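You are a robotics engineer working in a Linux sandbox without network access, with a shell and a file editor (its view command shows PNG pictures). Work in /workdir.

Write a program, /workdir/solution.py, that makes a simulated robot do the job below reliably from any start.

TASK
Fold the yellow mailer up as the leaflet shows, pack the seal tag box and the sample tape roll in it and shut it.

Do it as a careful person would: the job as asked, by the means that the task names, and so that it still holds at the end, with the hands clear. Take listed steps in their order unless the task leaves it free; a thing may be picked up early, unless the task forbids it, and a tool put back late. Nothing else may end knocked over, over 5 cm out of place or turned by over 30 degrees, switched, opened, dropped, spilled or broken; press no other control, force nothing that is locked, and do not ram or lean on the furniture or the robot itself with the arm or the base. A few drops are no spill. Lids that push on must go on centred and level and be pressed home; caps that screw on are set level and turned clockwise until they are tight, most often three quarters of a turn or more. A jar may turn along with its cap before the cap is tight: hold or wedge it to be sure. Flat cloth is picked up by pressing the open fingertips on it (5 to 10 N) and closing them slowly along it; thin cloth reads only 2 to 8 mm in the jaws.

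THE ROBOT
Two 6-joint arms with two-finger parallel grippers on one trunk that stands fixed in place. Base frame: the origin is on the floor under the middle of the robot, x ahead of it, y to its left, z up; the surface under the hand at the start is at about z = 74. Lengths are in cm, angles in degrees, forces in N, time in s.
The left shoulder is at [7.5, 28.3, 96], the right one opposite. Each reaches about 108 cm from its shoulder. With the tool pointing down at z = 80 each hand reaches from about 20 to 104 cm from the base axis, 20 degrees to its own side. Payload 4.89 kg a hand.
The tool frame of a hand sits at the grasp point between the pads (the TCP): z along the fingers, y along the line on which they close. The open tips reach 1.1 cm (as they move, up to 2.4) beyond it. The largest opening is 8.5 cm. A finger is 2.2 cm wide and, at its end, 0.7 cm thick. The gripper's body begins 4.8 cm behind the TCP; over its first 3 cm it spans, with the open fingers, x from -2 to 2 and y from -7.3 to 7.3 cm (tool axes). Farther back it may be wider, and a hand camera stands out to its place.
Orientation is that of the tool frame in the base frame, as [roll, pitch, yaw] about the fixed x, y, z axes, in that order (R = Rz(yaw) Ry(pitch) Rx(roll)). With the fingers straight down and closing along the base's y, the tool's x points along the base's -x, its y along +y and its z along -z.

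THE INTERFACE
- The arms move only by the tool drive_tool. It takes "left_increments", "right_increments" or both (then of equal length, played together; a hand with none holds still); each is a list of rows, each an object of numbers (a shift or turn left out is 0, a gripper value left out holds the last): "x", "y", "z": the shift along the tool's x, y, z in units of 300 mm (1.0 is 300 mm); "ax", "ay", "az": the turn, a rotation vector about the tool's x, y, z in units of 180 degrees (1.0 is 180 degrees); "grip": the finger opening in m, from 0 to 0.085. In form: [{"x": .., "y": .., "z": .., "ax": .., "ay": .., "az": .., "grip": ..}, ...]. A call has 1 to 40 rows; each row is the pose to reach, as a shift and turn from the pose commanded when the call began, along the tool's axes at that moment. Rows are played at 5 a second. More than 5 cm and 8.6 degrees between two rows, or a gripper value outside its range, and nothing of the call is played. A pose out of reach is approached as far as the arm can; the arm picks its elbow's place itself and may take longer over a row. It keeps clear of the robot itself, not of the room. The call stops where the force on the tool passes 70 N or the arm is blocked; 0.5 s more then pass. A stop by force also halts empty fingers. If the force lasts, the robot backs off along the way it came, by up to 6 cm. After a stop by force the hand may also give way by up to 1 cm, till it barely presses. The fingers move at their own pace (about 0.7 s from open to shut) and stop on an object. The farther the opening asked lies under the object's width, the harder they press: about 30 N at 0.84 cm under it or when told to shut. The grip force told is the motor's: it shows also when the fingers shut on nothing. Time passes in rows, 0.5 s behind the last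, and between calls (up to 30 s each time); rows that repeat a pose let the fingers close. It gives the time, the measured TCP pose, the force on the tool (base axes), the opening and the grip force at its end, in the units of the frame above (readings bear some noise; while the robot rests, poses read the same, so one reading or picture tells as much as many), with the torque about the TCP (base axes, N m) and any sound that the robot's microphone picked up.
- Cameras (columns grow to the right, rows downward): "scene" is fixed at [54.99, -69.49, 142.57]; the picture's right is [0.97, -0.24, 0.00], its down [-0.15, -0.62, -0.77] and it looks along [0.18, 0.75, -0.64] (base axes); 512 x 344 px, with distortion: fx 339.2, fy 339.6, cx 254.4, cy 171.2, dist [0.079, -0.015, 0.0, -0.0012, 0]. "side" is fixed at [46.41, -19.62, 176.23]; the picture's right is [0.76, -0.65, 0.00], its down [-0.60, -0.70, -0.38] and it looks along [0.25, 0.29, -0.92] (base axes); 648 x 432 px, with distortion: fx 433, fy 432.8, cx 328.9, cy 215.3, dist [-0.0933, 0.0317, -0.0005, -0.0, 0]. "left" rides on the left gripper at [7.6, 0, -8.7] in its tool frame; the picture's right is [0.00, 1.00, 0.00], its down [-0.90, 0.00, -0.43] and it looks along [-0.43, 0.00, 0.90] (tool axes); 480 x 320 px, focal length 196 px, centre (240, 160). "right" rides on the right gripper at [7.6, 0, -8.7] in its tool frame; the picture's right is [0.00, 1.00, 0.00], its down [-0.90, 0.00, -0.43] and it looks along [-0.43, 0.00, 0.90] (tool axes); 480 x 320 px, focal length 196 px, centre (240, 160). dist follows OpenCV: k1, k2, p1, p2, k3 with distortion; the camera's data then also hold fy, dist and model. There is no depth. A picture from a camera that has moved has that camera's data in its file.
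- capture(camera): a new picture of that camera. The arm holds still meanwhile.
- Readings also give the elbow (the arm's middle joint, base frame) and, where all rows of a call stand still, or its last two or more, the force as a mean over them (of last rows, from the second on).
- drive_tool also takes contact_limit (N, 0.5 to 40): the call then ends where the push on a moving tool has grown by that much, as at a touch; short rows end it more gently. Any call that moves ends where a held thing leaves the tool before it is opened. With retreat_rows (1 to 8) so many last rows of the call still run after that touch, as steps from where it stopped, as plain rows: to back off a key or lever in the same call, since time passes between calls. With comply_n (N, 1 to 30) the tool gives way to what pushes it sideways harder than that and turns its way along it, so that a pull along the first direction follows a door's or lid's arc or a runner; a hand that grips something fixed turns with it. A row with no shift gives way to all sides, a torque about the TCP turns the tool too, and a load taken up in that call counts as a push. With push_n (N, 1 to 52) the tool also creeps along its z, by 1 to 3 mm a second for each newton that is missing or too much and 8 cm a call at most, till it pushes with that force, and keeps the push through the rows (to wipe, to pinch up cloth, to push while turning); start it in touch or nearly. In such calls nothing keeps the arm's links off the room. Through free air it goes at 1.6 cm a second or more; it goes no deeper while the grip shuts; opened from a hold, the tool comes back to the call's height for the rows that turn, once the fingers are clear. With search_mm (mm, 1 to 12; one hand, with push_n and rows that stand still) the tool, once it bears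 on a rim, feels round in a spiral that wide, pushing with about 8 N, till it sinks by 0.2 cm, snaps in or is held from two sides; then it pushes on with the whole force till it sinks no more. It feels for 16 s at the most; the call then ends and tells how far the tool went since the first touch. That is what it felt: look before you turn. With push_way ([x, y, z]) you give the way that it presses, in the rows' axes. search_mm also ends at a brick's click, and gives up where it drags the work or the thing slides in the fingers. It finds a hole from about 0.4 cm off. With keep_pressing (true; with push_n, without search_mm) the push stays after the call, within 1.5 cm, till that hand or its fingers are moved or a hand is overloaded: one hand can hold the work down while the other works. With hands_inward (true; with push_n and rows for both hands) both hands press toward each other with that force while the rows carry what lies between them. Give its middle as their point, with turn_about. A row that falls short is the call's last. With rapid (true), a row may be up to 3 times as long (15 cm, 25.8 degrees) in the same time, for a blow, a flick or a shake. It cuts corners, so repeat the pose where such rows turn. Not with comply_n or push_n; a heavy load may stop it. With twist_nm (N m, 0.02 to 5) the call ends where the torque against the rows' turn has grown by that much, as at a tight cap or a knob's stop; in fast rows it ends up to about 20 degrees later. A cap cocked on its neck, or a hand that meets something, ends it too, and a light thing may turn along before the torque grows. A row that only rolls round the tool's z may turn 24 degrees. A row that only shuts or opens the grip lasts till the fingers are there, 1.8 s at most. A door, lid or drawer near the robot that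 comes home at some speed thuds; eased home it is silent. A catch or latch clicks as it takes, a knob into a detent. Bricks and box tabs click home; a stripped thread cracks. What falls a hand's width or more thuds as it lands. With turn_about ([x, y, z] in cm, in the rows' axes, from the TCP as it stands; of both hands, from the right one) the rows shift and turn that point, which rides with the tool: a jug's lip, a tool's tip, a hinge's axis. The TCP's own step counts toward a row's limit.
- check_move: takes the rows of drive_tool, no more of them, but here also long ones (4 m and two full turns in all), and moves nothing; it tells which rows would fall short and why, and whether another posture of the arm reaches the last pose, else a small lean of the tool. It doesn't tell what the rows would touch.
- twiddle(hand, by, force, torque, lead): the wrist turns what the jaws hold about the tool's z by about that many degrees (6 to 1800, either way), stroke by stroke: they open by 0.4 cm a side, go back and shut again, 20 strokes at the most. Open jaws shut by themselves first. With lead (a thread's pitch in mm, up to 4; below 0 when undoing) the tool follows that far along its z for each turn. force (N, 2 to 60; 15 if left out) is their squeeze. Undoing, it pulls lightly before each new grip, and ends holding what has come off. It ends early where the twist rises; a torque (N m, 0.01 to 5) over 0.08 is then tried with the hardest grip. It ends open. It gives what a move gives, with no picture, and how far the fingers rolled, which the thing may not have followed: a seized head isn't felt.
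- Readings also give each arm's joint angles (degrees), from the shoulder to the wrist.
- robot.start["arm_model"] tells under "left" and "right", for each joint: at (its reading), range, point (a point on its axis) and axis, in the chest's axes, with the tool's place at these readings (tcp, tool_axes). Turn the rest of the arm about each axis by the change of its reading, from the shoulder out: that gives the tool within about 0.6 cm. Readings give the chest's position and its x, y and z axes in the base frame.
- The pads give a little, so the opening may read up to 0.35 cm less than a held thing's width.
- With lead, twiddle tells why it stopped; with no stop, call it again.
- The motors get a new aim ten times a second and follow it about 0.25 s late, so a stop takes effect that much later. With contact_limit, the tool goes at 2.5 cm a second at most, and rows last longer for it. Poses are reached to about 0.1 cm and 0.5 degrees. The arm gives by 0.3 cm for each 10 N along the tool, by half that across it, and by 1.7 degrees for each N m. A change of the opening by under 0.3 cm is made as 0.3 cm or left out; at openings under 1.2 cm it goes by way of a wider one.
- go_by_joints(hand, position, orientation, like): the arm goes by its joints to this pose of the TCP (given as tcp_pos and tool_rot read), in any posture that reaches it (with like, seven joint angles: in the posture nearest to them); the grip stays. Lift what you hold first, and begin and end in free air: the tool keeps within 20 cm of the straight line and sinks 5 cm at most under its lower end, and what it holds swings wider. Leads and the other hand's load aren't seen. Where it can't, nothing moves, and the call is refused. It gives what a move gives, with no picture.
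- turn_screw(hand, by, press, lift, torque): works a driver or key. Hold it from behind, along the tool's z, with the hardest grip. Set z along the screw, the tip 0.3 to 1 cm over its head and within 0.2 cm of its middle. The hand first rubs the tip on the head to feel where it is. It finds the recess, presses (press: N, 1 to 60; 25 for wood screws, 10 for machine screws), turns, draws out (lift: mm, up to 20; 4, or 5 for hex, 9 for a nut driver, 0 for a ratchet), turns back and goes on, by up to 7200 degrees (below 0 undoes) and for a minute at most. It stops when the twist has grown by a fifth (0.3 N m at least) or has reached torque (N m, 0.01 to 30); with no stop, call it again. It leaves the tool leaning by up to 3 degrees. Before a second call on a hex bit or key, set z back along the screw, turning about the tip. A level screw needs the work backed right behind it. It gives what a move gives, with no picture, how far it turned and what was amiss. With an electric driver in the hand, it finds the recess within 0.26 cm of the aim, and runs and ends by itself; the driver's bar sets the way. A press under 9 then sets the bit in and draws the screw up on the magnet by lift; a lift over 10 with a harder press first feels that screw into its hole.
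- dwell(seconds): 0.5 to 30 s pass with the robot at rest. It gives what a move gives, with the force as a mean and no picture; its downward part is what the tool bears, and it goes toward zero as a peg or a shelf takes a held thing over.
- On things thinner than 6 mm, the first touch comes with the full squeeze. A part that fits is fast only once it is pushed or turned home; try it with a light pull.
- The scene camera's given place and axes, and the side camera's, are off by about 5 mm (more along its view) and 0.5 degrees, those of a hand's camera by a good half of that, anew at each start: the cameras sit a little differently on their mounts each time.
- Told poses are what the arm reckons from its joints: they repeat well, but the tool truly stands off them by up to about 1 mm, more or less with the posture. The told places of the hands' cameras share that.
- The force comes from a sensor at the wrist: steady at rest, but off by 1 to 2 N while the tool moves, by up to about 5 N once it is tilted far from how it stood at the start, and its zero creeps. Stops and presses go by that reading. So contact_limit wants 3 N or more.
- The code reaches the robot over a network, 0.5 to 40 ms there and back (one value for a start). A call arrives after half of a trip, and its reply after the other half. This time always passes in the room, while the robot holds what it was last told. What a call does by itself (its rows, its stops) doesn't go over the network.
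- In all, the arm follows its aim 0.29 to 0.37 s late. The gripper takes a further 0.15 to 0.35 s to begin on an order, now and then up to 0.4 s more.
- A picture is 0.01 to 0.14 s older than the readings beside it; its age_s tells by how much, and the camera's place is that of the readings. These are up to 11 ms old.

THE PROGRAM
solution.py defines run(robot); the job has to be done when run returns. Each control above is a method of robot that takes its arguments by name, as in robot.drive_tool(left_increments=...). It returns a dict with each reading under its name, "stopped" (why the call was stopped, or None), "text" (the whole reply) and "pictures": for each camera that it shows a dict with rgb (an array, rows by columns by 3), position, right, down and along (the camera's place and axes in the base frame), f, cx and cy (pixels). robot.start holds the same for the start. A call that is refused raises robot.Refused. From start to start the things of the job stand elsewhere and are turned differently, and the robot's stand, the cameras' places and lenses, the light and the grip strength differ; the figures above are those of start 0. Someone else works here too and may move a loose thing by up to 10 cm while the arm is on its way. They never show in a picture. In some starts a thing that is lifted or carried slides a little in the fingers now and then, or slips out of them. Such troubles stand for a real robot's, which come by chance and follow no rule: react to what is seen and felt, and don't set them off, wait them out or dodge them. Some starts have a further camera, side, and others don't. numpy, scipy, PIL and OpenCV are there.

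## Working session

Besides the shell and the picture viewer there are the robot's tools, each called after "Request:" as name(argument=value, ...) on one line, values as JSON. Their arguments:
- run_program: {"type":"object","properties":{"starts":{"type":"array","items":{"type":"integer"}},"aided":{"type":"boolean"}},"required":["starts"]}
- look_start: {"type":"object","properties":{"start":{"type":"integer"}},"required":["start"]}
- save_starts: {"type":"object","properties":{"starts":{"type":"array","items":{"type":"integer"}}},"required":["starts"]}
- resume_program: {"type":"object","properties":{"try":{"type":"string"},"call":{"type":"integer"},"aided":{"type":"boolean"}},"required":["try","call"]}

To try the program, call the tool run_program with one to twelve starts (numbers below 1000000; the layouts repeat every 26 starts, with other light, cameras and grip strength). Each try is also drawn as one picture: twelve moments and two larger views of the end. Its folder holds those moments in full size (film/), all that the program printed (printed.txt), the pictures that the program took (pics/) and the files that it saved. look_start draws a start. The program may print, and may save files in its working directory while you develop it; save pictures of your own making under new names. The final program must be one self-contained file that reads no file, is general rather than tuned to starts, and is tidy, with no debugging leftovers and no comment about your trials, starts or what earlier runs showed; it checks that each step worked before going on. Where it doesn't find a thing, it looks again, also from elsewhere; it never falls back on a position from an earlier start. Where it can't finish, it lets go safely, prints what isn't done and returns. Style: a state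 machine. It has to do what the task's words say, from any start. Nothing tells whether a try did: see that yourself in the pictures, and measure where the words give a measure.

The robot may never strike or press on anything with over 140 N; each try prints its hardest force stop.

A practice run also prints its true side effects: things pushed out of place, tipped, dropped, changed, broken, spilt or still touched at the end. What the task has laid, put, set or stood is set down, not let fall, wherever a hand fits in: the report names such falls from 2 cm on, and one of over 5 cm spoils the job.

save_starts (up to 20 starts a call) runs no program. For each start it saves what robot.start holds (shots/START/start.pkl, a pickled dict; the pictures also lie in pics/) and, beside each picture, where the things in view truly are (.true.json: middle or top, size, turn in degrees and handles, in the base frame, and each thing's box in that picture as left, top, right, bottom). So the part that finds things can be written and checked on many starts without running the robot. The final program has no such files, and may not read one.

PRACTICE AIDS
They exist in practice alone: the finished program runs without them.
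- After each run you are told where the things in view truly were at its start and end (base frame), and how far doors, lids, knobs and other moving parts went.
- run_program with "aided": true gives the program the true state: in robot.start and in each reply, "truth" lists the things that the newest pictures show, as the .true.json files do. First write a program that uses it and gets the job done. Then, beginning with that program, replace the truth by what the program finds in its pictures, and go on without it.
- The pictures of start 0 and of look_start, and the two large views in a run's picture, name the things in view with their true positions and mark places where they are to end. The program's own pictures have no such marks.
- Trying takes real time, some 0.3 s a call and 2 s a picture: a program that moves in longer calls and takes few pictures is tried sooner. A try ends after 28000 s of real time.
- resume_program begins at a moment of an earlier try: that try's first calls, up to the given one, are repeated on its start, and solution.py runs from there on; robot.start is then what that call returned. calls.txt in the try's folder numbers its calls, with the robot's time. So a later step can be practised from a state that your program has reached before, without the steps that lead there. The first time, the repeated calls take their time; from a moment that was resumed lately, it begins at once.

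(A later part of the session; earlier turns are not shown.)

```bash
cd /workdir && python3 - <<'E'
from PIL import Image, ImageDraw
rows={416:['194_left','198_left','206_left','210_left','220_left'],
422:['207_left','211_left','218_left','223_left','232_left'],
426:['247_right','250_right','258_right','261_right','272_right']}
W,H=400,267
im=Image.new('RGB',(W*5,H*3))
d=ImageDraw.Draw(im)
for r,(s,l) in enumerate(rows.items()):
    for c,n in enumerate(l):
        im.paste(Image.open(f'runs/064_start{s}/pics/{n}.png').resize((W,H)),(c*W,r*H))
        d.text((c*W+4,r*H+4),f'{s} {n}',fill=(255,0,0))
im.save('tmp/repicks.png')
E
sed -n 165,190p runs/064_start416/calls.txt; echo; sed -n 178,202p runs/064_start422/calls.txt; echo; sed -n 206,230p runs/064_start426/calls.txt
```

```text
165 439.0 s drive_tool
166 440.6 s drive_tool
167 443.3 s drive_tool
168 443.3 s capture
169 443.3 s capture
170 445.6 s drive_tool
171 448.2 s drive_tool
172 448.2 s capture
173 450.2 s drive_tool
174 451.8 s drive_tool
175 454.2 s drive_tool
176 458.9 s drive_tool
177 463.2 s drive_tool
178 465.1 s drive_tool
179 466.7 s drive_tool
180 468.7 s drive_tool
181 468.8 s capture
182 468.8 s capture
183 471.2 s drive_tool
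184 473.4 s drive_tool
185 476.7 s drive_tool
186 478.8 s drive_tool
187 480.2 s drive_tool
188 482.2 s drive_tool
189 482.3 s capture
190 482.3 s capture

178 467.7 s drive_tool
179 470.1 s drive_tool
180 470.2 s capture
181 470.2 s capture
182 472.6 s drive_tool
183 475.0 s drive_tool
184 475.1 s capture
185 477.0 s drive_tool
186 478.6 s drive_tool
187 480.9 s drive_tool
188 485.3 s drive_tool
189 489.4 s drive_tool
190 491.2 s drive_tool
191 492.9 s drive_tool
192 494.9 s drive_tool
193 495.0 s capture
194 495.0 s capture
195 497.3 s drive_tool
196 499.6 s drive_tool
197 503.0 s drive_tool
198 505.0 s drive_tool
199 506.4 s drive_tool
200 508.5 s drive_tool
201 508.5 s capture
202 508.6 s capture

206 526.5 s capture
207 526.5 s capture
208 528.7 s drive_tool
209 531.2 s drive_tool
210 531.2 s capture
211 533.1 s drive_tool
212 534.7 s drive_tool
213 537.6 s drive_tool
214 539.6 s drive_tool
215 541.3 s drive_tool
216 543.7 s drive_tool
217 543.7 s capture
218 543.8 s capture
219 546.2 s drive_tool
220 548.9 s drive_tool
221 548.9 s capture
222 550.8 s drive_tool
223 552.4 s drive_tool
224 555.0 s drive_tool
225 559.5 s drive_tool
226 563.5 s drive_tool
227 565.4 s drive_tool
228 567.0 s drive_tool
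229 569.0 s drive_tool
230 569.1 s capture
```

View /workdir/tmp/repicks.png

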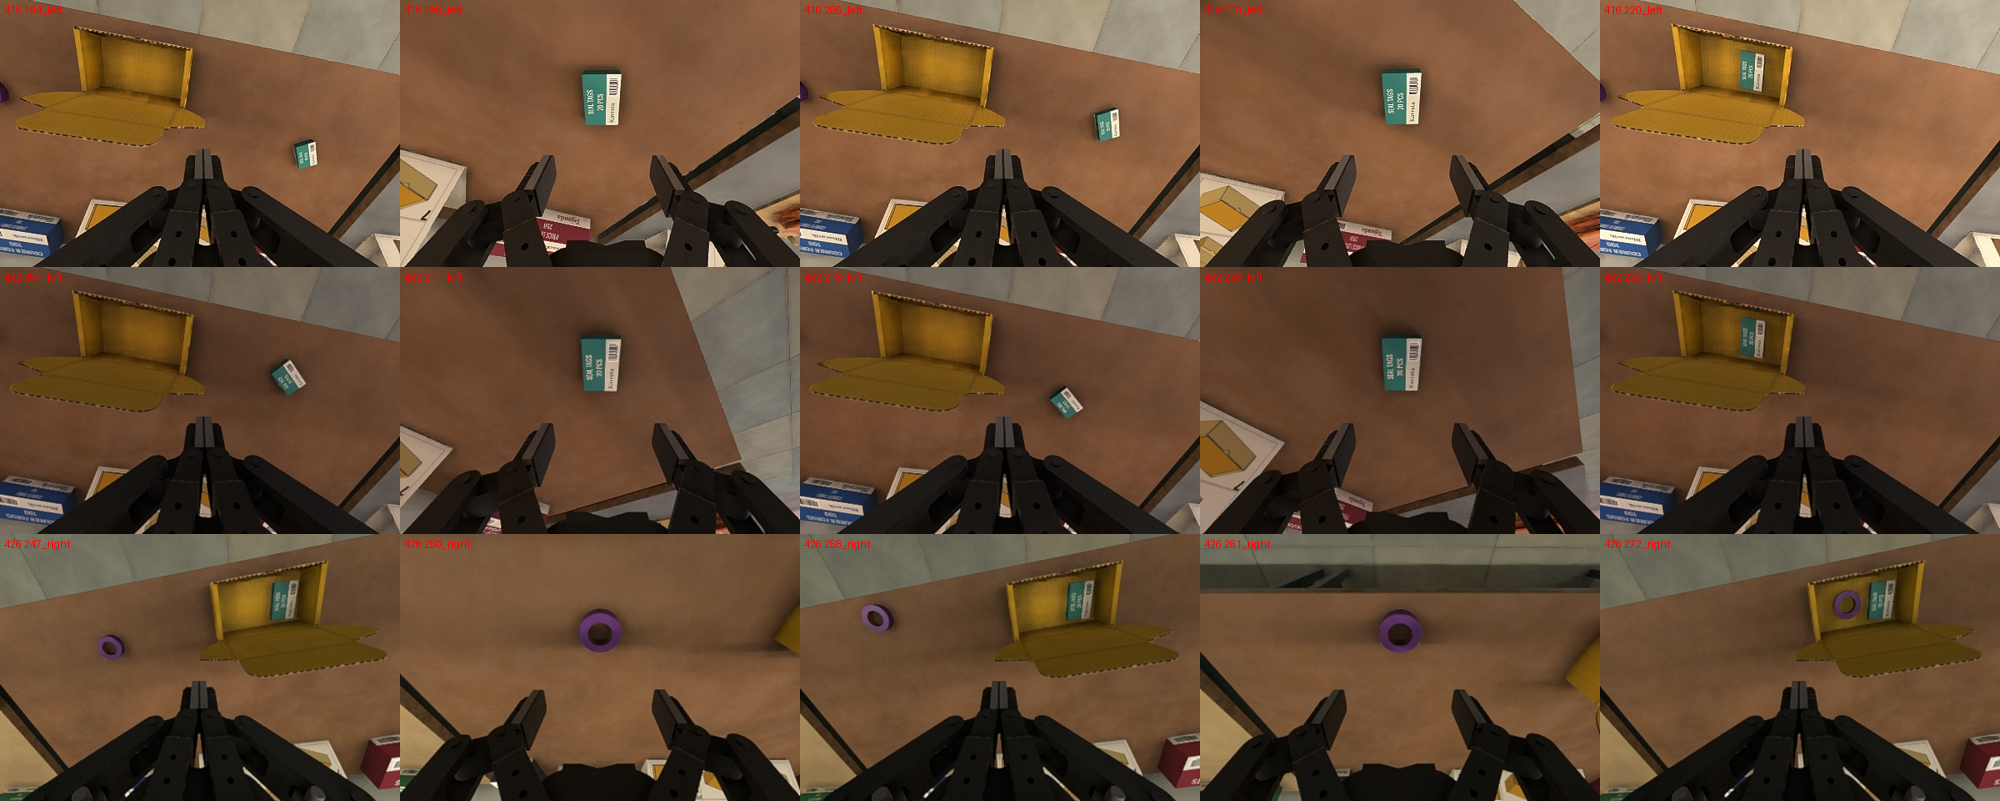

